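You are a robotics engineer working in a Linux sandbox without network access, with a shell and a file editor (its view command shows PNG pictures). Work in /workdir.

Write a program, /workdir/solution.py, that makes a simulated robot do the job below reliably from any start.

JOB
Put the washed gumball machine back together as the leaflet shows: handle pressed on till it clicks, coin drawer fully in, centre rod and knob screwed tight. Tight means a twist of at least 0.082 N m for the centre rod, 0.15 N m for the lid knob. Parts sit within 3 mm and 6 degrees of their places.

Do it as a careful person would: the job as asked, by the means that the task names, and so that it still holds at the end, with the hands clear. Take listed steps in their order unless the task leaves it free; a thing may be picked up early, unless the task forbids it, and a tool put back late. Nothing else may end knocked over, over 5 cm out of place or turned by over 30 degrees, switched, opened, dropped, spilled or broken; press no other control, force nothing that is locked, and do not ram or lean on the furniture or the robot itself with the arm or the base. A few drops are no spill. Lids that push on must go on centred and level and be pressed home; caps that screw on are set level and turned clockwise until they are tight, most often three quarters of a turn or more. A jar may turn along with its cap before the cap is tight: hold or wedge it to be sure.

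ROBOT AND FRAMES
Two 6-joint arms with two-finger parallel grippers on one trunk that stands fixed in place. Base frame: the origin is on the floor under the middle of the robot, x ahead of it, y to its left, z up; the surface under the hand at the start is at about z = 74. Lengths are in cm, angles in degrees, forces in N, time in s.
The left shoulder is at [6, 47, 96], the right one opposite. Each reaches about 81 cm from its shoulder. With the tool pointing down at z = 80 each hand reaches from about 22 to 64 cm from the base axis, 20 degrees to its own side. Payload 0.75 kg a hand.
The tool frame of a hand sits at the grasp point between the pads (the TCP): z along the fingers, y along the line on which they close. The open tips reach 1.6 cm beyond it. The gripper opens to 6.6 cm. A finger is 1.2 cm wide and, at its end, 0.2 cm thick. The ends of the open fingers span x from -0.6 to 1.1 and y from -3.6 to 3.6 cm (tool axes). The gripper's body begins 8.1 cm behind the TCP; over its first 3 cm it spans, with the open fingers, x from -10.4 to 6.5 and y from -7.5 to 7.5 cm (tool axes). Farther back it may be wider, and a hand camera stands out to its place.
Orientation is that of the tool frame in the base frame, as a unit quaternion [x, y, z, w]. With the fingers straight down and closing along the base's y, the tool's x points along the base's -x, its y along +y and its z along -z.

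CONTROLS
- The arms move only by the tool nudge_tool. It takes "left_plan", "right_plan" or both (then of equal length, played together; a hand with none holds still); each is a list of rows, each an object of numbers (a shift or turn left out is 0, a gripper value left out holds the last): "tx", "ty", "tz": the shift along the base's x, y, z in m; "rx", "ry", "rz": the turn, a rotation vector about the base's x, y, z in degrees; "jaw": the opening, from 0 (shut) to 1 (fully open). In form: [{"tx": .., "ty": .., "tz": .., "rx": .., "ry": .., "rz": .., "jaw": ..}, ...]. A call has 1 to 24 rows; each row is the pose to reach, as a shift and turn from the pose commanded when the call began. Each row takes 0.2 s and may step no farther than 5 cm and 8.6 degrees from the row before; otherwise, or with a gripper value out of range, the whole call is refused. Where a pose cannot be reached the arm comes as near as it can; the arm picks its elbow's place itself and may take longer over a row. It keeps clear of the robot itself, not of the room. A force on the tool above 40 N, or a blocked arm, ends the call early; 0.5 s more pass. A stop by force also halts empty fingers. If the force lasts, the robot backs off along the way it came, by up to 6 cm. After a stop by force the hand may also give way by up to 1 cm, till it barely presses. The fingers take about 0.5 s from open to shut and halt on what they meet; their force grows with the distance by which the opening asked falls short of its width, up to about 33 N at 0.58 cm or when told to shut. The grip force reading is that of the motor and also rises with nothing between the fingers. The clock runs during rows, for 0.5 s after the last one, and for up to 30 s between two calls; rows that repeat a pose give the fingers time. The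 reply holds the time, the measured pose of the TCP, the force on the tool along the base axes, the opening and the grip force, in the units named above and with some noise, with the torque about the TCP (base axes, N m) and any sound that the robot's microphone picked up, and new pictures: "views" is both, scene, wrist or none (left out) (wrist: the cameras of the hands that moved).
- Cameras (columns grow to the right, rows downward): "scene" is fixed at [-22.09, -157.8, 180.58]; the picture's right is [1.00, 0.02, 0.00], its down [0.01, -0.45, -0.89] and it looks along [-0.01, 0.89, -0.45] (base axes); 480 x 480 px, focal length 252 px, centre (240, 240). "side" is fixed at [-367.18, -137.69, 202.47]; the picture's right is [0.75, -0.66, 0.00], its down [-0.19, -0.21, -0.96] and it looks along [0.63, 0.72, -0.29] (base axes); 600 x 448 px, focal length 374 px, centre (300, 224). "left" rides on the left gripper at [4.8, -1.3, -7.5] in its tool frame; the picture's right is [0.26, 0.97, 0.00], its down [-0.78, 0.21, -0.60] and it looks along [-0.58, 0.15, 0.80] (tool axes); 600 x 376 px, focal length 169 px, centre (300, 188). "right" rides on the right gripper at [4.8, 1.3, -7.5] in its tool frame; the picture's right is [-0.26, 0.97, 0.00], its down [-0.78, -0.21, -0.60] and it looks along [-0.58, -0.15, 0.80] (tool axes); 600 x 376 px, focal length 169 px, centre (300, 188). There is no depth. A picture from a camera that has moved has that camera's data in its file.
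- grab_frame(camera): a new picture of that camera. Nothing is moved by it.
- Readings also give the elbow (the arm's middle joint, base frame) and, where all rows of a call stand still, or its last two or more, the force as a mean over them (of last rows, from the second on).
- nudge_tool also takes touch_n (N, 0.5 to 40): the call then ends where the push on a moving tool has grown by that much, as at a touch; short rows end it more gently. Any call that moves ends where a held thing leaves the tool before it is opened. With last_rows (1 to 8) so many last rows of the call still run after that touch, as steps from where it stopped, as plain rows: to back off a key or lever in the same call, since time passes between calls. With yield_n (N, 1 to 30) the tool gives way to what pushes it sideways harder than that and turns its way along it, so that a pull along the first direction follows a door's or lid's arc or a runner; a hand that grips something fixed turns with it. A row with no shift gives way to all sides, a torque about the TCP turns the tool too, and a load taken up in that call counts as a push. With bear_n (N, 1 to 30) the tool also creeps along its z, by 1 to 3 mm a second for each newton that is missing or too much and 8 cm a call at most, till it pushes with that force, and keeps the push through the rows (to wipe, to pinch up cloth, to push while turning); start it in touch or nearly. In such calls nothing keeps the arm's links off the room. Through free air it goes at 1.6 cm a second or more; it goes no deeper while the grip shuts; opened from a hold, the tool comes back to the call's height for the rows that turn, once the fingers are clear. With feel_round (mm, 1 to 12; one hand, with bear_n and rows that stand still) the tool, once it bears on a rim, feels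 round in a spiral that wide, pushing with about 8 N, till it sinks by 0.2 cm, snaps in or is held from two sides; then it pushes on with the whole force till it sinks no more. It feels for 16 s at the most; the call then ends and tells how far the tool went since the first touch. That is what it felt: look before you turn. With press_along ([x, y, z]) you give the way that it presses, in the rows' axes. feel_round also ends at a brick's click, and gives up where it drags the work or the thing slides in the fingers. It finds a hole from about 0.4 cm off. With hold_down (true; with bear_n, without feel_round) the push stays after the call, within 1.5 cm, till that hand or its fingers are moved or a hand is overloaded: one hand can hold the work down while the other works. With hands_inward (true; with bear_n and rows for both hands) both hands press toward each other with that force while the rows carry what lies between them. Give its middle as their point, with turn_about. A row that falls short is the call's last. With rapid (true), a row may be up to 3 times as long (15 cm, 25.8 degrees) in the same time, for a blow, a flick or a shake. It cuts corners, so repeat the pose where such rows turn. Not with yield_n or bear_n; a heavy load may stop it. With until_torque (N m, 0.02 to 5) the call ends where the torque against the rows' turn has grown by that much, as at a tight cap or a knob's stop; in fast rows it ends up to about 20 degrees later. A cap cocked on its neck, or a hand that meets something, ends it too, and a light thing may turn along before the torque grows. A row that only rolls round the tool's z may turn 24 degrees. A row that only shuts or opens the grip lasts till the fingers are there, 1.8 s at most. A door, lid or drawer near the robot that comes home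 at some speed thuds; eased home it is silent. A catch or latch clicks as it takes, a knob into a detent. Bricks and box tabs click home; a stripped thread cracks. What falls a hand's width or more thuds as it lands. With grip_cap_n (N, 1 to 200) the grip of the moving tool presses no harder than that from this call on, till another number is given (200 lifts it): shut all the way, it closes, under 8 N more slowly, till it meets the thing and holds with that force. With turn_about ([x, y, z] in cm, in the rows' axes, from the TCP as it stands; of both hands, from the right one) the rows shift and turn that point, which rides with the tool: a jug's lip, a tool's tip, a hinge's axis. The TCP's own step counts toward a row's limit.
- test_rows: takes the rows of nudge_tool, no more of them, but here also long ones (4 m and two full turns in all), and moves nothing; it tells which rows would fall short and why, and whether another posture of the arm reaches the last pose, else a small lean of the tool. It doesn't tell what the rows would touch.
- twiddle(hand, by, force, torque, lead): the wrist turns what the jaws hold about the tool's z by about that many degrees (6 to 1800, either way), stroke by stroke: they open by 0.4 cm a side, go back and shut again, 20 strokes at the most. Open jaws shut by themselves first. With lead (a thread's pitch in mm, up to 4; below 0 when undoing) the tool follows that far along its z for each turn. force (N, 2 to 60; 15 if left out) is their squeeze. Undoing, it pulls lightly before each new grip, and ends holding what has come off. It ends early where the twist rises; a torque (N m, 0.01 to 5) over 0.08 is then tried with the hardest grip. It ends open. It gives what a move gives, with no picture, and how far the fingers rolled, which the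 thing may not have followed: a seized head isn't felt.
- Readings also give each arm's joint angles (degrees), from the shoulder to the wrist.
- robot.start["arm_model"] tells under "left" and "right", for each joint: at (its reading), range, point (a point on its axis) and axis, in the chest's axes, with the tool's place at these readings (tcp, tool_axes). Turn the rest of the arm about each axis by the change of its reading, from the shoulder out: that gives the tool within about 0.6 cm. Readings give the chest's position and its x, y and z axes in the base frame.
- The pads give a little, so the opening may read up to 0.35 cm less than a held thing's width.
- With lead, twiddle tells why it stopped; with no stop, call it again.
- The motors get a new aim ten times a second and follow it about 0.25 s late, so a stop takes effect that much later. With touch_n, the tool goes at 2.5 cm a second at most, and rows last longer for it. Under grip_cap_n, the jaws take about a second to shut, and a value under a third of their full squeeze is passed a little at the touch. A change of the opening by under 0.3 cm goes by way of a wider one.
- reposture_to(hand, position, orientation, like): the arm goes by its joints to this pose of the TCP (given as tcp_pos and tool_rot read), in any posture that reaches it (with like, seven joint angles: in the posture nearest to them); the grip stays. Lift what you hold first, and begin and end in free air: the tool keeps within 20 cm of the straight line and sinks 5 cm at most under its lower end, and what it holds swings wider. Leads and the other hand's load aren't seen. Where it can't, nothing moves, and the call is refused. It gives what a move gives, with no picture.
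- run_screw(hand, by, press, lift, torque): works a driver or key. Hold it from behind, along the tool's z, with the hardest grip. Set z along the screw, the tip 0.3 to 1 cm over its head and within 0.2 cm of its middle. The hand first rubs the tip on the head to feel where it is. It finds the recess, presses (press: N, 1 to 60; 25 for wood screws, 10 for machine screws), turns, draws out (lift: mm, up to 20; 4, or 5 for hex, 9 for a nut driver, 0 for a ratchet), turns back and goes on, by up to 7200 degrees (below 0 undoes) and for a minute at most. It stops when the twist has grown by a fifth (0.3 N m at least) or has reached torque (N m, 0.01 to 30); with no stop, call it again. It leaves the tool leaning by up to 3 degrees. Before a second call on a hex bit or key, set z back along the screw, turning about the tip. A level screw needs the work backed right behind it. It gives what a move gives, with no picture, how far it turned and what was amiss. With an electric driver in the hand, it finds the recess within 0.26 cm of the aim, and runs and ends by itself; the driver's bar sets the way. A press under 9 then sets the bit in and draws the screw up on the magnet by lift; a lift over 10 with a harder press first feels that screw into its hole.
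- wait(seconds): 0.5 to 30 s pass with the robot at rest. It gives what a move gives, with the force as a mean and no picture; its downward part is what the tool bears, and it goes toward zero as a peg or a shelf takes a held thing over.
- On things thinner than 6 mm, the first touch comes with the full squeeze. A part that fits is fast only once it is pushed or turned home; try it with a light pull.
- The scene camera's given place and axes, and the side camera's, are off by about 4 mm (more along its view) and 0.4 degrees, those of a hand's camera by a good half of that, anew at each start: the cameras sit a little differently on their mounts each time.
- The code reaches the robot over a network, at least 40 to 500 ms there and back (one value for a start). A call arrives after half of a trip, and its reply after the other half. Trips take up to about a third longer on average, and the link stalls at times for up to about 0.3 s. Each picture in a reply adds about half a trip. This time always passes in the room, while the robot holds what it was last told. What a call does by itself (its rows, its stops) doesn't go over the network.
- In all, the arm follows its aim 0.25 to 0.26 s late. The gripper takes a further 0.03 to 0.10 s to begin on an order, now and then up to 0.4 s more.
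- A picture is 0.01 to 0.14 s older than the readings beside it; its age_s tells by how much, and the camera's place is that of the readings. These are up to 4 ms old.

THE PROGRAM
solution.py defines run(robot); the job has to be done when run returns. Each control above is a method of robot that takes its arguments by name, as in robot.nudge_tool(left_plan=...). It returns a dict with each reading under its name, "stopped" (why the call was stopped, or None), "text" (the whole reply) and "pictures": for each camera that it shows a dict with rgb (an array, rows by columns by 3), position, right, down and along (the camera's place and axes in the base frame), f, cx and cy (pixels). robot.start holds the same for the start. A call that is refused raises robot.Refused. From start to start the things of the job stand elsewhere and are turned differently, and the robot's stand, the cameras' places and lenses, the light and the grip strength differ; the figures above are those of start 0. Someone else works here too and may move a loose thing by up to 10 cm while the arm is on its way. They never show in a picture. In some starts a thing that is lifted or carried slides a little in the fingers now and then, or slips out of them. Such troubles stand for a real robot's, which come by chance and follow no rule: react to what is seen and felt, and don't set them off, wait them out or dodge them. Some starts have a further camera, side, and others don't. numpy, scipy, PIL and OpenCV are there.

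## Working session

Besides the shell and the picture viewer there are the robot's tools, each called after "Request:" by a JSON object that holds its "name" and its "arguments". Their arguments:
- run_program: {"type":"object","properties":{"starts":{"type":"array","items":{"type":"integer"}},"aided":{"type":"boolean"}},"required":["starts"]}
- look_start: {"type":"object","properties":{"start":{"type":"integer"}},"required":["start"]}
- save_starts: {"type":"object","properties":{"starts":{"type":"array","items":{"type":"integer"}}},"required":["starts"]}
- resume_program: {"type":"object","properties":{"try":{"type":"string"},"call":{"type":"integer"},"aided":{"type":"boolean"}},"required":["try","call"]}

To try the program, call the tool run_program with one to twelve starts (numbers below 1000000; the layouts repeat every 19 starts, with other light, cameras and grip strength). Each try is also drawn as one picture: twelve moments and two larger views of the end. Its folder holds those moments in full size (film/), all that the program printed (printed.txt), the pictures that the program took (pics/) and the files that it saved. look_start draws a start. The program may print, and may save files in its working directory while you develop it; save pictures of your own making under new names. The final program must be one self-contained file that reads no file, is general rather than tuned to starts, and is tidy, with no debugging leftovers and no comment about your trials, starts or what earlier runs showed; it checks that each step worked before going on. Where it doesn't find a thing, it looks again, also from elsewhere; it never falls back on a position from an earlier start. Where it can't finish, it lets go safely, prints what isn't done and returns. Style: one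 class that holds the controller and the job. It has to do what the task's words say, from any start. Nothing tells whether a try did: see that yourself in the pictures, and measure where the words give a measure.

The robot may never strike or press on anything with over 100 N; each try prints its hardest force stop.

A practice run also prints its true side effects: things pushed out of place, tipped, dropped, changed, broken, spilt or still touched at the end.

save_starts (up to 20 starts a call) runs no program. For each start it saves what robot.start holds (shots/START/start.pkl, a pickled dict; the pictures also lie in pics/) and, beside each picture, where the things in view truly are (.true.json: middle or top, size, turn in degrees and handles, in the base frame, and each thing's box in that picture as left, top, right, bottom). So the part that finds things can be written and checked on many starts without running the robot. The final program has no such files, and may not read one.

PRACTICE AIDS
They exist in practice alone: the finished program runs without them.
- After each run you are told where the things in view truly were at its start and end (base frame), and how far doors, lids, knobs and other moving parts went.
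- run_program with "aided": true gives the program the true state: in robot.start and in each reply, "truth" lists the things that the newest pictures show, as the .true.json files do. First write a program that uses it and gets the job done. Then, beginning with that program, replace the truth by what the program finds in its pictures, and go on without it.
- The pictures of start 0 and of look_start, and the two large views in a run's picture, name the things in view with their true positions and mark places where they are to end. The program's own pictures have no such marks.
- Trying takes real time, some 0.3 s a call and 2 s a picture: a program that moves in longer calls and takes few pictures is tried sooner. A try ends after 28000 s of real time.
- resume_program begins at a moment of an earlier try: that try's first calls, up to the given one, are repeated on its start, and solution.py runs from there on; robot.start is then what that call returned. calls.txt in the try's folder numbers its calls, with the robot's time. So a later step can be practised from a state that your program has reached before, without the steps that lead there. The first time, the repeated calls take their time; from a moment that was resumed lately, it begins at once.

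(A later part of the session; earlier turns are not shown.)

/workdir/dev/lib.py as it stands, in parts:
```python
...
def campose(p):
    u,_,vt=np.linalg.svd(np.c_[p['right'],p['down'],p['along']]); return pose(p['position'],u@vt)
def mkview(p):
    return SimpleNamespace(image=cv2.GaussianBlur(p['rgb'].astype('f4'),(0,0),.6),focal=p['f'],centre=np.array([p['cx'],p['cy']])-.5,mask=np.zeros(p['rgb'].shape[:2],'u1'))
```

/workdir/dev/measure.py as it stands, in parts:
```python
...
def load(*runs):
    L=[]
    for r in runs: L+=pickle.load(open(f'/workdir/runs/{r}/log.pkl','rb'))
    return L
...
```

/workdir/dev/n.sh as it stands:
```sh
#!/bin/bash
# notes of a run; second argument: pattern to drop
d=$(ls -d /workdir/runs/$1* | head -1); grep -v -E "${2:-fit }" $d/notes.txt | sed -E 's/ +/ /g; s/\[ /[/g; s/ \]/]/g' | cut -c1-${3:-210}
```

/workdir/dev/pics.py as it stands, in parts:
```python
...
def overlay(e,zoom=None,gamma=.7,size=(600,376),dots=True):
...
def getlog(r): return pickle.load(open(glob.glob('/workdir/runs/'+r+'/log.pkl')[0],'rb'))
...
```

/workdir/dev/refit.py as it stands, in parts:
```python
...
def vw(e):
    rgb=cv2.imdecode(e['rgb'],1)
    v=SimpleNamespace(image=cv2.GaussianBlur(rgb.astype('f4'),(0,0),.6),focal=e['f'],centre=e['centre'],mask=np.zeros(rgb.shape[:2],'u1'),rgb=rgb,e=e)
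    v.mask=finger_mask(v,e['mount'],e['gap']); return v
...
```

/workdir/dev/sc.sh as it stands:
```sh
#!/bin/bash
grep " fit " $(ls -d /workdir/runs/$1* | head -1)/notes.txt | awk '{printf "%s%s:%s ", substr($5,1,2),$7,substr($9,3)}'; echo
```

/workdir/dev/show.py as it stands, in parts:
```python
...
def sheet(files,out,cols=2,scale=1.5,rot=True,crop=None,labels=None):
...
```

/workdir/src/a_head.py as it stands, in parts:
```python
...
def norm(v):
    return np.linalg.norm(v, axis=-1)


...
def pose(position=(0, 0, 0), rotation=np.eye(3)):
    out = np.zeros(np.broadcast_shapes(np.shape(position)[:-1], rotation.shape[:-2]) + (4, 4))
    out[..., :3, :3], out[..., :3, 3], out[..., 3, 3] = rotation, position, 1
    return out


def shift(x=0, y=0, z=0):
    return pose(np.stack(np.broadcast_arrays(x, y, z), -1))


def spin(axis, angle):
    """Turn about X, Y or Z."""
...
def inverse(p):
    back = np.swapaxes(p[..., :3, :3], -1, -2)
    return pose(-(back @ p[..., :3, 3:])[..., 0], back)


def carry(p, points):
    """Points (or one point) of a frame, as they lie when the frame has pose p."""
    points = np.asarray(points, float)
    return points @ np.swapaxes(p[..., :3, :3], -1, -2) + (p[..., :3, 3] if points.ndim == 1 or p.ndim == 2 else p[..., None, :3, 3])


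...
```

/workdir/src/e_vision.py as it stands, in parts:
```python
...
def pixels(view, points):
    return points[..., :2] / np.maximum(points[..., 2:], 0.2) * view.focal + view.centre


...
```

```bash
cd /workdir && export OMP_NUM_THREADS=1; dev/n.sh 021_start4 "fit |CHECK" 170| sed -n '/rod right/,$p' | sed 's/TRUE //; s/body \[.*//' | cut -d' ' -f3- ; dev/sc.sh 021_start4 | cut -c600-
```

```text
p35] rod right 0.36 gap 1.11 hold [0.3 0.15 0.17 0.23 -0.35 -0.55]
p35] offset enter [-0.01 0.01 1.77] [-0. 0. -0.2] [-1. -3. -3.]
p36] offset enter [0.08 -0.03 1.19] [-0.1 -0.1 0.] [4. 7. -5.]
p37] at -0.10 rel [0.09 0.02 0.16] [-0.1 -0.1 -0.] F [-3. -4. 1.] hold [-0.1 -0. -0. -0.2 0.3 -0.]
p37] rod in 
p38] cap 8 turned 60 M -0.06 -0.04 lag 0.61 gap 1.16 gf 9.50 yaw -56.00 [82.7, 96.7] body -177.00 rod -56.00 z 93.90
p39] cap 8 turned 120 M -0.01 -0.03 lag 0.30 gap 1.16 gf 9.60 yaw -116.00 [82.9, 96.9] body -177.00 rod -116.00 z 94.06
p40] cap 8 turned 180 M -0.05 -0.04 lag 0.20 gap 1.16 gf 10.00 yaw -176.00 [82.8, 96.8] body -177.00 rod -176.00 z 93.98
p41] cap 8 turned 240 M -0.07 -0.02 lag 0.23 gap 1.16 gf 9.30 yaw 124.00 [82.1, 96.1] body -177.00 rod 124.00 z 93.33
p42] cap 8 turned 300 M -0.03 -0.03 lag 0.47 gap 1.16 gf 9.30 yaw 64.00 [82.1, 96.1] body -177.00 rod 64.00 z 93.27
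p42] back 0.03 [62.75 31.41 69.98 -2. 78.41 -92.6]
p43] cap 8 turned 120 M -0.07 -0.02 lag 0.10 gap 1.19 gf 6.90 yaw 4.00 [82.1, 96.1] body -178.00 rod 4.00 z 93.33
p44] cap 8 turned 180 M -0.05 -0.05 lag 0.18 gap 1.19 gf 6.70 yaw -55.00 [82.1, 96.1] body -178.00 rod -55.00 z 93.36
p45] cap 8 turned 240 M 0.00 0.02 lag -0.02 gap 1.19 gf 7.10 yaw -116.00 [82.1, 96.1] body -178.00 rod -116.00 z 93.35
p46] cap 8 turned 300 M -0.06 0.00 lag 0.72 gap 1.19 gf 7.20 yaw -176.00 [82.1, 96.0] body -178.00 rod -176.00 z 93.31
p46] back 0.05 [62.73 31.46 69.73 -2. 78.5 -92.5]
p47] cap 8 turned 120 M -0.04 -0.08 lag 0.29 gap 1.15 gf 10.00 yaw 124.00 [82.1, 96.1] body -178.00 rod 124.00 z 93.21
p48] cap 8 turned 180 M 0.01 -0.01 lag 0.10 gap 1.15 gf 10.20 yaw 64.00 [82.1, 96.1] body -178.00 rod 64.00 z 93.13
p49] cap 8 turned 240 M -0.04 -0.06 lag 0.41 gap 1.15 gf 9.50 yaw 5.00 [82.0, 96.0] body -178.00 rod 5.00 z 93.05
p50] cap 8 turned 300 M -0.02 -0.04 lag 0.52 gap 1.15 gf 9.50 yaw -56.00 [82.0, 96.0] body -178.00 rod -56.00 z 93.03
p50] back 0.06 [62.81 31.23 69.96 -2.03 78.38 -92.36]
p51] cap 8 turned 120 M -0.07 -0.08 lag -0.04 gap 1.17 gf 10.70 yaw -115.00 [82.1, 96.1] body -179.00 rod -115.00 z 93.32
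p52] cap 8 turned 180 M -0.04 -0.03 lag -0.09 gap 1.17 gf 11.00 yaw -176.00 [82.1, 96.1] body -180.00 rod -176.00 z 93.29
p53] cap 8 turned 240 M -0.13 -0.07 lag 0.16 gap 1.17 gf 10.50 yaw 125.00 [81.9, 95.9] body -180.00 rod 125.00 z 93.19
p54] cap 12 turned 275 M -0.04 0.01 lag 0.00 gap 1.17 gf 10.50 yaw 89.00 [81.9, 95.9] body -180.00 rod 89.00 z 93.17
p55] cap 12 turned 310 M -0.06 -0.03 lag 0.06 gap 1.17 gf 10.50 yaw 54.00 [81.9, 95.9] body -180.00 rod 54.00 z 93.15
p55] back 0.04 [62.78 31.52 69.61 -2. 78.63 -82.29]
p56] cap 18 turned 105 M -0.08 -0.08 lag 0.23 gap 1.11 gf 16.40 yaw 19.00 [82.0, 96.1] body -180.00 rod 19.00 z 93.24
p57] cap 25 turned 140 M -0.10 -0.09 lag 0.65 gap 1.07 gf 30.30 yaw -15.00 [82.0, 96.1] body -180.00 rod -15.00 z 93.24
p58] cap 200 turned 175 M -0.02 -0.00 lag 0.04 gap 1.07 gf 31.20 yaw -51.00 [82.0, 96.0] body -179.00 rod -51.00 z 93.24
p59] cap 200 turned 210 M -0.02 -0.07 lag 0.40 gap 1.07 gf 30.50 yaw -86.00 [81.9, 95.9] body -179.00 rod -86.00 z 93.08
p60] rod in 
p65] ring left 2.75 gap 1.10 hold [0.13 0.02 0.02 -0.87 0.95 -0.93]
p66] at 3 rel [-0.18 0.08 3.1] [0.2 -0. 1.3] F [-1. 2. -1.] hold [-0. -0. -0. 0.1 -0.3 -0.]
p66] ring in 
p67] at 0.70 rel [-0.05 0.1 0.78] [-0.2 -0.2 -0.4] F [-2. 3. -1.] hold [0. -0. 0. 0. -0.2 -0.]
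p67] ring in 
p68] at 0 rel [-0.03 0.06 0.12] [-0.1 0.1 0.] F [-4. 6. -1.] hold [0. -0. 0. 0. -0.2 -0.]
p68] ring in 
p69] at -0.40 rel [-0.01 0.04 0.09] [0.5 0. -0.] F [3. -4. -0.] hold [0. -0. 0. 0. -0.2 -0.]
p69] ring in 
p70] ring in 
p70] truth ring [30.2, -3.3, 83.4] yaw -141.00 tilt 0 [82.6, 84.2]
p71] TROUBLE the globe is not where it was [2.99, 2.53]
p72] truth globe [48.2, 23.5, 79.0] yaw 57.00 tilt 0 [74.0, 84.0]
p73] TROUBLE the globe is not where it was [2.99, 2.49]
p74] truth globe [48.2, 23.5, 79.0] yaw 57.00 tilt 0 [74.0, 84.0]
p75] TROUBLE the globe is not where it was [2.99, 2.51]
p76] truth globe [48.2, 23.5, 79.0] yaw 57.00 tilt 0 [74.0, 84.0]
p77] TROUBLE the globe is not where it was [2.99, 2.49]
p78] truth globe [48.2, 23.5, 79.0] yaw 57.00 tilt 0 [74.0, 84.0]
p78] EXC got:1574 < job:1614 < dev_run:1529 UnboundLocalError("cannot access local variable 'plan' where it is not associated with a value")
p78] real 452.56 cpu 28.10
```

```bash
cd /workdir && export OMP_NUM_THREADS=1; dev/n.sh 021_start5 "fit |CHECK" 170| sed 's/TRUE //; s/offset enter/o/; s/in body//' | cut -d' ' -f3- | cut -c1-130
```

```text
p13] truth body [43.6, -10.9, 78.5] yaw -89.00 tilt 0 [74.0, 83.0]
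p18] drawer right 1.27 gap 1.08 hold [-0.14 -0.18 -0.04 -0.97 -0.48 0.55]
p18] o [5.94 -0.22 -0.22] [0.2 -8.3 3.6] [1. -4. -3.]
p18] o [5.47 -0.27 -0.06] [0.4 -8. 3.7] [-1. 4. -2.]
p18] o [5.41 -0.14 0.12] [-0.2 -4.3 2.9] [-1. -3. -2.]
p19] o [4.9 -0.11 0.17] [0.2 -1.3 2.1] [-1. 4. -1.]
p20] at 3 rel [2.86 -0.11 0.01] [-0.1 -0.2 0.5] F [3. -6. 0.] hold [0. -0. -0. -0. -0.3 0.]
p20] drawer  [6.91 -0.02 2.] yaw 0.00 tilt 1 body [43.6, -10.9, 78.5] -89.00 0
p21] at 1 rel [0.95 -0.14 0.09] [0.1 0.6 -0.] F [1. -5. -1.] hold [0. 0. -0. 0. 0.3 0.]
p21] drawer  [5.01 0.01 2.] yaw -1.00 tilt 1 body [43.6, -10.9, 78.5] -89.00 0
p22] at -0.40 rel [-0.16 -0.12 -0.] [-0. 0.3 0.3] F [5. -6. -1.] hold [-0. 0. -0.1 0. 0.5 0.]
p22] drawer  [3.91 0.03 2.] yaw 0.00 tilt 1 body [43.6, -10.9, 78.5] -89.00 0
p23] drawer  [3.91 0.03 1.9] yaw 0.00 tilt 0 body [43.6, -10.9, 78.5] -89.00 0
p23] truth body [43.6, -10.9, 78.5] yaw -89.00 tilt 0 [74.0, 83.0]
p38] chute right 3.99 gap 3.13 hold [-0.07 0.47 -0.09 7.2 -0.15 -0.02]
p38] o [0.05 -0.26 9.02] [0.2 0.3 0.1] [-1. 2. -1.]
p38] o [0.03 -0.2 8.34] [0.3 0.2 -0.1] [-3. 2. -1.]
p38] o [-0.04 0.14 8.24] [0.1 0.2 0.1] [3. -1. -4.]
p39] o [-0.22 0.23 7.93] [0.3 0.5 0.4] [1. -2. -0.]
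p39] o [-0.08 -0.2 8.96] [0.2 0.1 0.3] [-5. 2. -1.]
p39] o [0.03 -0.23 8.27] [0. -0.1 0.] [3. -1. -3.]
p39] o [-0.06 0.12 8.28] [0.3 0.3 0.] [-0. 1. -1.]
p40] o [-0.23 0.27 7.82] [0.3 0. 0.1] [0. 1. -2.]
p41] at 6 rel [-0.32 0.19 6.41] [2.6 0.6 0.2] F [-6. 3. 2.] hold [-0. -0. -0. 1.8 -0. -0.]
p41] chute  [-0.02 -7. 8.6] yaw 0.00 tilt 2 body [43.6, -10.9, 78.5] -89.00 0
p42] at 3 rel [-0.25 0.2 3.19] [3.9 0.3 0.2] F [3. -4. -4.] hold [-0. 0.1 0. 5.2 -0. -0.1]
p42] chute  [0.08 -7. 5.4] yaw 0.00 tilt 1 body [43.6, -10.9, 78.5] -89.00 0
p43] at 0.50 rel [-0.25 0.12 0.8] [0.3 0.2 0.3] F [6. -4. -2.] hold [-0. 0.1 -0. 5. -0. -0.1]
p43] chute  [0.08 -7. 3.1] yaw 0.00 tilt 2 body [43.6, -10.9, 78.5] -89.00 0
p44] at -0.20 rel [-0.18 0.17 0.02] [0.9 -0.1 0.2] F [4. -3. -3.] hold [-0. 0.1 -0. 5.2 -0. -0.1]
p44] chute  [0.08 -7. 2.3] yaw 0.00 tilt 1 body [43.6, -10.9, 78.5] -89.00 0
p45] chute  [-0.02 -7.1 2.3] yaw 0.00 tilt 1 body [43.6, -11.0, 78.5] -89.00 0
p55] plate right 1.03 gap 2.91 hold [0.12 -0.4 -0.33 2.81 -0.31 -0.09]
p55] o [0.12 -0.3 5.55] [-0.2 0.4 0.1] [6. -2. -3.]
p55] o [-0.01 -0.28 4.81] [-0.1 0.1 -0.2] [5. -1. -2.]
p55] o [-0.02 0.03 4.76] [-0.2 0.3 0.3] [-0. -0. -2.]
p56] o [-0.47 0.04 4.78] [0.3 0.9 -0.4] [-4. 2. 3.]
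p56] o [-0.17 -0.29 5.49] [-0.2 0.6 0.2] [-3. 3. -2.]
p56] o [-0.06 -0.24 4.94] [-0.1 0.1 0.1] [1. 1. -2.]
p56] o [-0.05 0.02 4.83] [-0.2 0.5 0.2] [1. -0. -1.]
p57] o [-0.09 0.02 4.37] [-0.2 0.3 -0.1] [6. -2. -0.]
p58] at 3 rel [0.04 -0.01 3.] [0.2 -0.1 -0.] F [3. -0. -3.] hold [0. -0. -0. 0.1 0. 0.]
p58] plate  [-0. -6.4 9.2] yaw 0.00 tilt 89 body [43.6, -11.0, 78.5] -89.00 0
p59] at 1 rel [-0.02 -0.03 0.98] [0.3 0.4 -0.1] F [3. 0. -2.] hold [0. 0. 0. 0.3 0. 0.]
p59] plate  [-0.1 -6.4 7.3] yaw 0.00 tilt 89 body [43.6, -11.0, 78.5] -89.00 0
p60] at -0.20 rel [-0.06 -0.05 0.15] [0.5 0.3 -0.3] F [2. -1. -0.] hold [0. 0. 0. 0.5 0. -0.]
p60] plate  [-0.1 -6.4 6.4] yaw 0.00 tilt 89 body [43.6, -11.0, 78.5] -89.00 0
p61] plate  [-0.1 -6.4 6.4] yaw -1.00 tilt 90 body [43.6, -10.9, 78.5] -89.00 0
p66] handle right 1.53 gap 3.73 hold [0.12 -0.12 0.58 -8.25 -1.17 0.5]
p66] o [0.02 -1.05 -0.01] [-0.3 0. -0.] [-2. -1. -2.]
p67] o [-0.02 -0.53 -0.09] [-0.6 -0.2 0.5] [6. -5. -1.]
p68] at 0 rel [-0.05 -0.39 -0.12] [-0.2 -0.2 0.] F [5. -8. 1.] hold [-0. -0. -0. -0. -0. -0.]
p68] handle  [-0.12 -7.5 5.4] yaw 1.00 tilt 98 body [43.6, -10.9, 78.5] -89.00 0
p69] at -0.40 rel [-0.04 -0.41 -0.13] [-0.1 -0.1 0.8] F [0. -9. -1.] hold [-0. -0. -0. 0. -0. -0.]
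p69] handle  [-0.1 -7.5 5.4] yaw 3.00 tilt 98 body [43.7, -10.9, 78.5] -90.00 0
p70] at -0.80 rel [-0.05 -0.54 -0.16] [-0.1 0.3 1.7] F [6. -13. 2.] hold [-0. -0. -0. 0.1 -0. -0.]
p70] handle  [-0.08 -7.5 5.4] yaw 3.00 tilt 98 body [44.0, -10.8, 78.5] -91.00 0
p71] at -1.20 rel [-0.04 -0.35 -0.12] [-1.1 -0.1 2.5] F [2. -12. 1.] hold [-0. -0. -0. 0.3 -0. -0.]
p71] handle  [-0.03 -7.51 5.4] yaw 4.00 tilt 98 body [44.8, -10.6, 78.5] -93.00 0
p72] at -1.80 rel [-0.03 -0.37 -0.1] [-0.1 -0.1 2.5] F [9. -13. 2.] hold [-0. 0. -0. 0.7 -0. -0.]
p72] handle  [-0.1 -7.52 5.4] yaw 3.00 tilt 98 body [45.9, -10.4, 78.5] -94.00 0
p73] handle  [0.44 -13.8 0.7] yaw -7.00 tilt 97 body [45.9, -10.4, 78.5] -94.00 0
p73] real 389.36 cpu 40.89
```

```bash
cd /workdir && export OMP_NUM_THREADS=1; dev/n.sh 021_start5 "xxx" 170| grep -E "fit (handle|chute) pic (3[3-7]|6[1-6])" | cut -d' ' -f5- | awk '!s[$1 $3]++ || $5>0.6' | head -24; python - <<'E'
exec(open('dev/refit.py').read())
L=getlog('021_start5')['log']
def best(e,name):
    f=max([f for f in e['fits'] if f['name']==name],key=lambda f:f['worth']); return dict(e,fits=[f])
ims=[overlay(best(L[i],n),n,g,(450,400)) for i,n,g in ((34,'chute',1),(35,'chute',1),(37,'chute',1),(39,'chute',1),(62,'handle',.5),(63,'handle',.5),(65,'handle',.5),(67,'handle',.5))]
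sheet(ims,'/tmp/a.png',4,1,False)
for i in (34,35,36,37,62,63,64,65): print(i,L[i]['truth'].get('chute' if i<50 else 'handle'))
E
```

```text
chute pic 33 score 0.81 worth 0.77 share 0.72 off [-0.23 -0.2 0.14 0.06 0.17 0.3] sd [0.2 0.1 0.1 0.3 0.2 0.5]
chute pic 34 score 0.80 worth 0.78 share 0.70 off [-0.02 -0.09 0.15 0.03 0.02 0.14] sd [0.1 0.1 0.1 0.3 0.2 0.4]
chute pic 35 score 0.87 worth 0.86 share 0.58 off [-0.02 0.09 -0.01 0.21 -0.05 0.02] sd [0.1 0.2 0.2 4. 2. 2.]
chute pic 36 score 0.69 worth 0.69 share 0.57 off [-0. -0.04 -0.01 -0.33 -0.01 0.02] sd [0. 0.1 0.1 1.2 0.1 0.1]
chute pic 36 score 0.84 worth 0.82 share 0.57 off [0.01 0.37 0.02 6.86 -0.11 -0.08] sd [0. 0.3 0.3 4.2 0.5 0.5]
chute pic 36 score 0.70 worth 0.69 share 0.57 off [0.01 0.17 -0.22 5.77 -0.04 0.28] sd [0. 0.3 0.3 4.2 0.5 0.5]
chute pic 36 score 0.70 worth 0.69 share 0.57 off [-0. -0.22 0.01 -7.31 -0.04 0.06] sd [0. 0.3 0.3 4.2 0.5 0.5]
chute pic 36 score 0.71 worth 0.67 share 0.58 off [0.01 0.42 -0.2 13.46 -0.03 0.29] sd [0. 0.3 0.3 4.2 0.5 0.5]
chute pic 36 score 0.84 worth 0.82 share 0.57 off [0.01 -0.03 -0.07 -8.09 -0.07 -0.05] sd [0. 0.3 0.3 4.2 0.5 0.5]
chute pic 36 score 0.72 worth 0.59 share 0.58 off [0.01 0.7 -0.08 23.4 -0.03 0.29] sd [0. 0.3 0.3 4.2 0.5 0.5]
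chute pic 37 score 0.78 worth 0.78 share 0.50 off [-0. -0.01 -0.02 0.11 -0.01 -0.01] sd [0. 0.1 0.1 1.2 0.1 0.1]
chute pic 37 score 0.81 worth 0.81 share 0.58 off [-0.01 -0.02 -0.04 0.08 -0.06 -0.05] sd [0. 0.3 0.3 4.2 0.5 0.5]
chute pic 37 score 0.80 worth 0.79 share 0.58 off [-0.01 0.17 0.02 7.07 -0.05 -0.07] sd [0. 0.3 0.3 4.2 0.5 0.5]
chute pic 37 score 0.81 worth 0.80 share 0.58 off [-0.01 -0.21 -0.07 -6.91 -0.06 -0.03] sd [0. 0.3 0.3 4.2 0.5 0.5]
chute pic 37 score 0.73 worth 0.71 share 0.58 off [0. 0.03 -0.31 6.65 -0.21 0.4] sd [0. 0.3 0.3 4.2 0.5 0.5]
chute pic 37 score 0.73 worth 0.68 share 0.35 off [-0. -0.37 0.01 -14.28 -0.08 0.02] sd [0. 0.3 0.3 4.2 0.5 0.5]
chute pic 37 score 0.73 worth 0.66 share 0.58 off [-0. 0.35 -0.22 16.63 -0.2 0.37] sd [0. 0.3 0.3 4.2 0.5 0.5]
handle pic 61 score 0.94 worth 0.94 share 0.71 off [0.45 -0.11 -0.05 0.03 0. 0.22] sd [0.7 0.7 0.1 0.2 0.2 5.7]
handle pic 62 score 0.93 worth 0.93 share 0.71 off [-0.01 0.04 -0.06 0.06 0.02 -0.05] sd [0.1 0.1 0.1 0.2 0.2 0.7]
handle pic 63 score 0.91 worth 0.90 share 0.56 off [0.16 -0.05 0.01 -1.06 -1.38 0.54] sd [0.1 0.2 0.2 4. 2. 2.]
handle pic 64 score 0.76 worth 0.76 share 0.56 off [0. -0. 0.01 -0.01 -0. -0.] sd [0. 0.1 0. 1.2 0.1 0.1]
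handle pic 64 score 0.85 worth 0.82 share 0.54 off [0.01 -0.08 0.52 -6.49 0.01 0.17] sd [0. 0.3 0.3 4.2 0.5 0.5]
handle pic 64 score 0.83 worth 0.77 share 0.55 off [0.01 -0.23 0.51 -13.27 0.06 0.3] sd [0. 0.3 0.3 4.2 0.5 0.5]
handle pic 64 score 0.85 worth 0.83 share 0.54 off [0.01 0.06 0.55 0.29 -0.03 0.04] sd [0. 0.3 0.3 4.2 0.5 0.5]
34 {'name': 'gumball chute', 'centre': [35.5, 11.7, 75.7], 'size': [5.0, 3.0, 3.4], 'yaw': 12.0, 'tilt': 0, 'foot_top_z': [74.0, 77.4]}
35 {'name': 'gumball chute', 'centre': [35.6, 11.7, 78.6], 'size': [5.0, 3.0, 3.4], 'yaw': 11.0, 'tilt': 0, 'foot_top_z': [76.9, 80.3]}
36 {'name': 'gumball chute', 'centre': [37.2, -11.1, 86.2], 'size': [5.0, 3.0, 3.4], 'yaw': -90.0, 'tilt': 0, 'foot_top_z': [84.5, 87.9]}
37 {'name': 'gumball chute', 'centre': [36.5, -11.4, 85.2], 'size': [5.0, 3.0, 3.4], 'yaw': -89.0, 'tilt': 7, 'foot_top_z': [83.4, 87.1]}
62 {'name': 'turning handle', 'centre': [39.0, -43.3, 75.2], 'size': [3.8, 1.4, 2.4], 'yaw': -104.0, 'tilt': 0, 'foot_top_z': [74.0, 76.4]}
63 {'name': 'turning handle', 'centre': [38.9, -43.6, 78.4], 'size': [3.8, 1.4, 2.4], 'yaw': -104.0, 'tilt': 1, 'foot_top_z': [77.1, 79.6]}
64 {'name': 'turning handle', 'centre': [33.6, -10.9, 79.3], 'size': [3.8, 1.4, 2.4], 'yaw': -88.0, 'tilt': 90, 'foot_top_z': [78.6, 80.0]}
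65 {'name': 'turning handle', 'centre': [35.6, -11.0, 79.4], 'size': [3.8, 1.4, 2.4], 'yaw': -87.0, 'tilt': 97, 'foot_top_z': [78.6, 80.3]}
```

View /tmp/a.png

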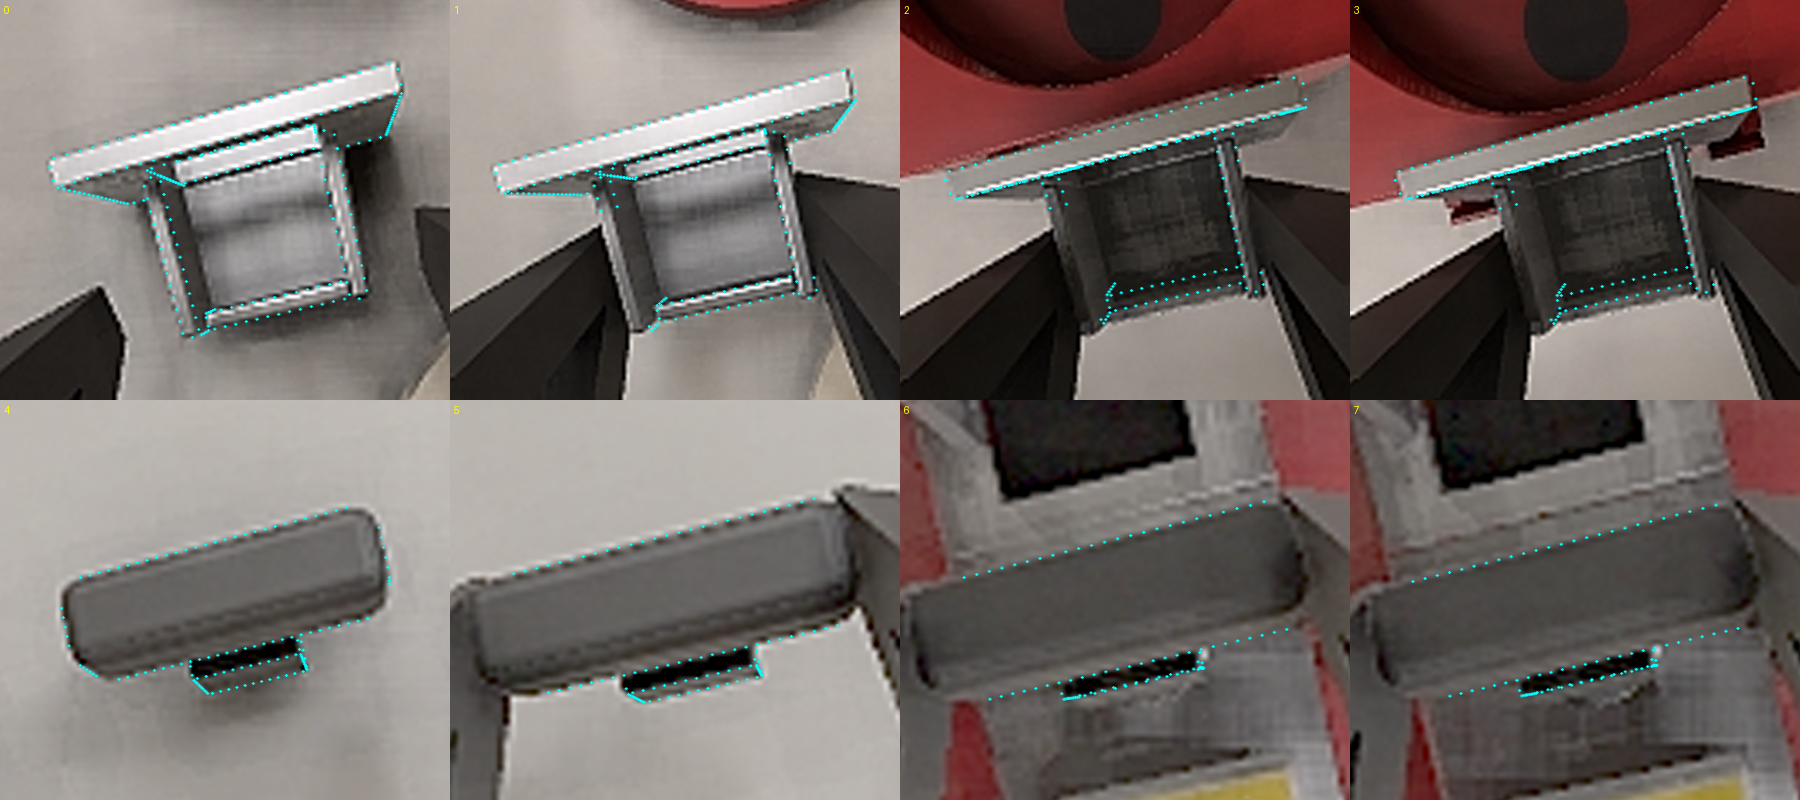

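```bash
cd /workdir && export OMP_NUM_THREADS=1; dev/n.sh 021_start2 "fit |CHECK" 170| sed 's/TRUE //; s/offset enter/o/; s/in body//' | cut -d' ' -f3- | cut -c1-130 | head -24; dev/sc.sh 021_start2 | cut -c1-700;  python - <<'E'
exec(open('dev/refit.py').read())
L=getlog('021_start5')['log']; M=getlog('021_start2')['log']; G=getlog('021_start4')['log']
def best(e):
    return dict(e,fits=[max([f for f in e['fits'] if f['name']==name],key=lambda f:f['worth']) for name in dict.fromkeys(f['name'] for f in e['fits'])])
def crop(e,c,s,g=.7):
    e=best(e); e['fits']=e['fits']+[dict(name='z',uv=np.array([np.array(c)-s,np.array(c)+s],'f4'))]; return overlay(e,'z',g,(600,420))
k=[i for i,e in enumerate(M) if e['held']=='drawer']
sheet([crop(L[38],(290,130),np.array([90,50])),crop(L[39],(290,130),np.array([90,50])),crop(L[55],(290,130),np.array([90,50])),crop(M[k[3]],(290,70),np.array([100,70]),.5),crop(M[k[6]],(290,70),np.array([100,70]),.5),overlay(G[70],None,1.2,(600,420))],'/tmp/a.png',3,1,False)
for i in k[2:8]: print(i,carry(inverse(pose((M[i]['truth']['body']['centre'][0],M[i]['truth']['body']['centre'][1],74))@spin(Z,M[i]['truth']['body']['yaw'])@shift(0,.4)),M[i]['truth']['drawer']['centre']),M[i]['truth']['drawer']['tilt'],M[i]['truth']['drawer']['yaw']-M[i]['truth']['body']['yaw'])
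E
```

```text
p14] truth body [46.7, -10.7, 78.5] yaw -126.00 tilt 0 [74.0, 83.0]
p24] drawer right 4.25 gap 1.10 hold [-0.14 -0.15 -0.05 -0.11 -0.81 0.25]
p24] o [5.93 -0.14 -0.17] [0. -8.2 3.7] [1. 2. -2.]
p24] o [5.52 -0.28 -0.08] [0.1 -8.5 3.8] [2. -0. -1.]
p24] o [5.59 -0.11 0.03] [-0.6 -4.9 3.3] [2. -4. 1.]
p25] o [5.65 -0.07 -0.26] [-0.2 -0.4 0.7] [4. -3. -2.]
p25] o [5.99 -0.21 -0.26] [0.1 -7.8 3.8] [-0. 2. -2.]
p25] o [5.57 -0.3 -0.17] [0.4 -8.1 3.7] [-0. 2. -4.]
p25] o [5.45 -0.06 0.24] [-0.4 -4.6 3.2] [-1. -1. -2.]
p26] o [5.57 -0.11 -0.14] [0.4 -1. 0.4] [10. 0. -1.]
p26] o [6.05 -0.2 -0.33] [0.1 -8.3 4.] [-0. 0. -1.]
p26] o [5.51 -0.24 -0.35] [0.3 -7.8 3.8] [-3. 1. -2.]
p26] o [5.43 -0.01 0.09] [-0.4 -5. 3.4] [-1. -0. -0.]
p27] o [5.6 -0.12 -0.2] [-0. -0.1 0.5] [12. -4. 0.]
p27] o [5.9 -0.17 -0.12] [0.2 -7.6 4.3] [2. -2. -0.]
p27] o [5.59 -0.19 -0.09] [0.3 -7.7 3.7] [4. -1. 3.]
p27] o [5.44 0. 0.27] [-0.3 -5.4 3.6] [-2. 1. -2.]
p28] o [5.5 -0.11 -0.44] [-0.1 -2.9 0.3] [6. -1. -3.]
p28] o [5.91 -0.39 -0.2] [0.4 -8.3 3.9] [-3. 1. -2.]
p28] o [5.57 -0.28 -0.23] [-0.1 -7.9 4.] [1. 1. -1.]
p28] o [5.68 -0.08 -0.06] [-1. -5.8 2.9] [-1. -0. -4.]
p29] o [5.52 -0.18 -0.34] [0.1 -1.3 0.5] [4. 1. 1.]
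p29] o [5.95 -0.08 -0.2] [0.3 -7.9 3.6] [-3. 2. -2.]
p29] o [5.52 -0.1 -0.29] [0.4 -7.7 4.] [-6. 2. -2.]
ot-1:90 ot-1:90 bo0:80 bo1:68 bo2:68 bo3:80 bo4:73 bo5:78 bo6:71 bo7:80 bo8:74 bo9:68 bo10:67 bo11:62 bo12:60 bo13:69 dr14:60 dr15:48 dr16:51 dr16:52 dr16:51 dr16:50 dr16:53 dr16:53 dr16:34 dr16:51 dr17:57 dr18:60 dr19:67 dr20:67 dr21:67 dr22:66 bo22:70 dr23:60 dr23:60 dr23:60 dr23:59 dr23:51 dr23:59 dr23:41 dr23:45 bo23:73 dr24:57 dr24:57 dr24:55 dr24:57 dr24:52 dr24:51 dr24:52 dr24:55 bo24:80 dr25:57 bo25:80 dr26:59 bo26:73 dr27:55 bo27:77 dr28:58 bo28:73 dr29:57 bo29:77 dr30:59 bo30:76 dr31:56 bo31:76 dr32:56 bo32:76 dr33:54 dr33:55 dr33:54 dr33:54 dr33:47 dr33:54 dr33:49 dr33:46 bo33:77 dr34:52 dr34:52 dr34:52 dr34:51 dr34:51 dr34:50 dr34:47 dr34:44 bo34:75 dr35:52 dr35:52 dr35:48 dr35:4
21 [14.19  5.59  4.2 ] 0 18.0
22 [11.91  0.22  1.7 ] 0 0.0
23 [10.39  0.1   2.3 ] 8 4.0
24 [9.56 0.07 1.6 ] 1 0.0
25 [ 9.51 -0.02  1.7 ] 2 0.0
26 [9.49 0.04 1.6 ] 1 0.0
```

View /tmp/a.png

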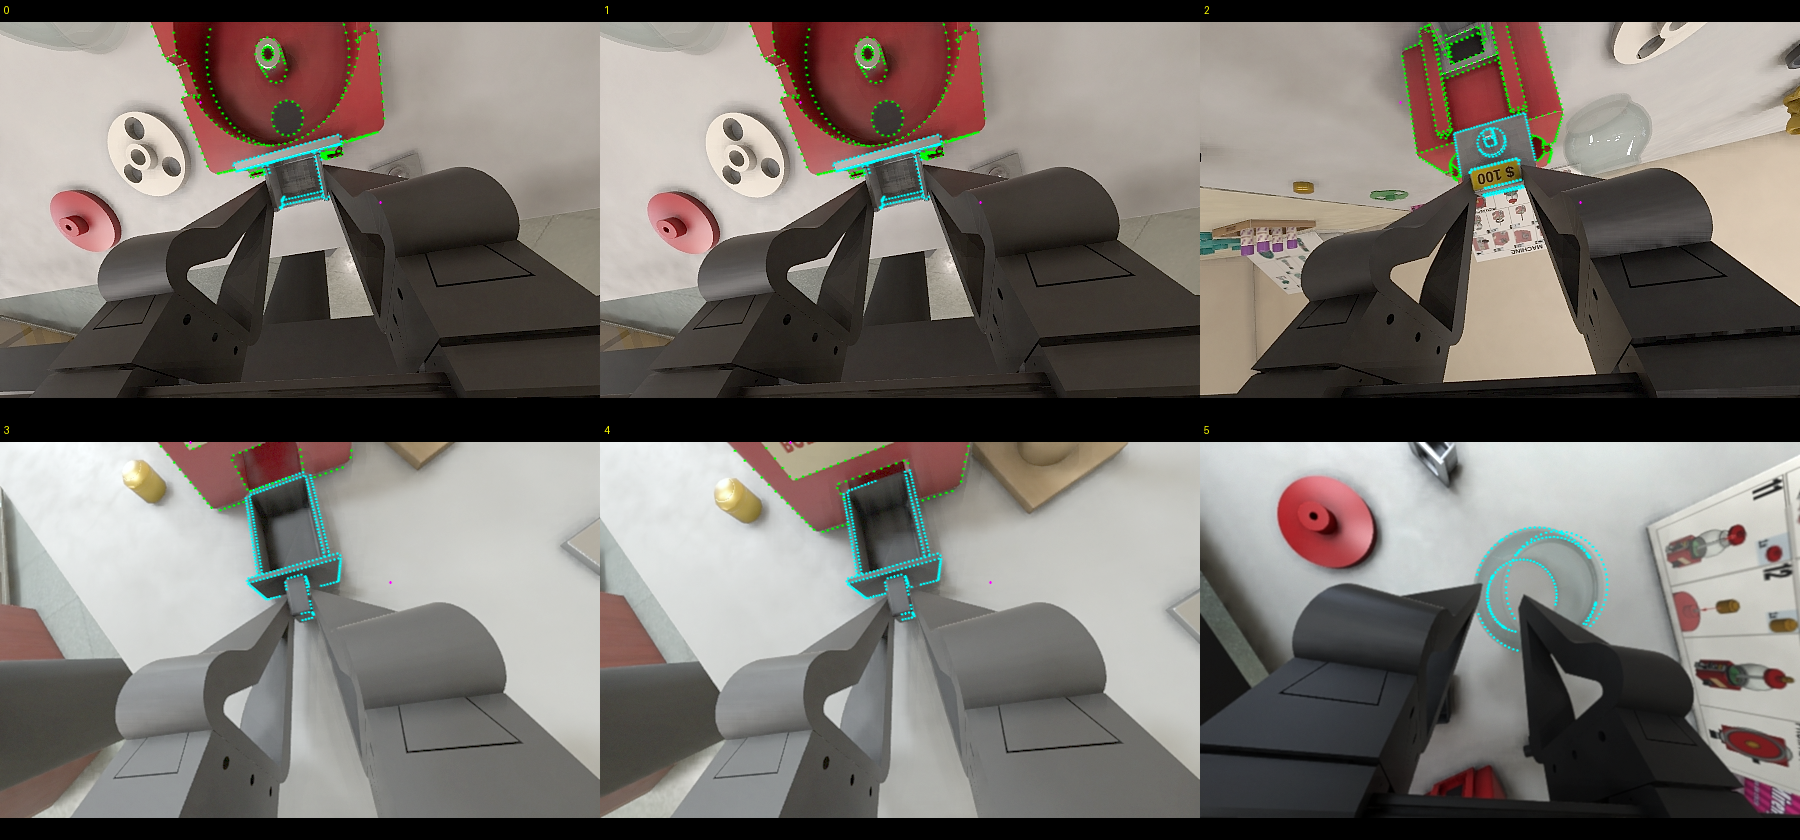

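```bash
cd /workdir && export OMP_NUM_THREADS=1; dev/sc.sh 021_start4 | rev | cut -c1-60 | rev; python - <<'E'
exec(open('dev/refit.py').read())
def stretch(im,c,s,size=(450,420)):
    o=cv2.warpAffine(im,np.array([[s,0,size[0]/2-s*c[0]],[0,s,size[1]/2-s*c[1]]]),size,flags=cv2.INTER_CUBIC).astype('f4'); m=np.median(o[150:270,150:300])
    return np.clip((o-m)*3+130,0,255).astype('u1')
ims=[]
G=getlog('021_start4')['log']
for i in (70,71):
    e=G[i]; v=vw(e); c=pixels(v,carry(inverse(e['camera']),e['truth']['globe']['centre'])); ims.append(stretch(v.rgb,c,2.6))
L=pickle.load(open('runs/005_start10/log.pkl','rb'))
for tag,h,p,t,l in L:
    if tag.startswith('gumball globe'):
        x=[x for x in t if x['name']=='gumball globe'][0]; v=mkview(p); P=carry(inverse(campose(p)),x['centre']); ims.append(stretch(p['rgb'],pixels(v,P),norm(P)/7.5))
for r,i in (('021_start5',55),('021_start5',3),('021_start2',2),('021_start2',5),('021_start2',6)):
    e=getlog(r)['log'][i]; v=vw(e)
    if 'globe' in e['truth']: P=carry(inverse(e['camera']),e['truth']['globe']['centre']); ims.append(stretch(v.rgb,pixels(v,P),P[2]/8))
sheet(ims[:8],'/tmp/a.png',4,1,False)
E
```

```text
bash: rev: command not found
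bash: rev: command not found
```

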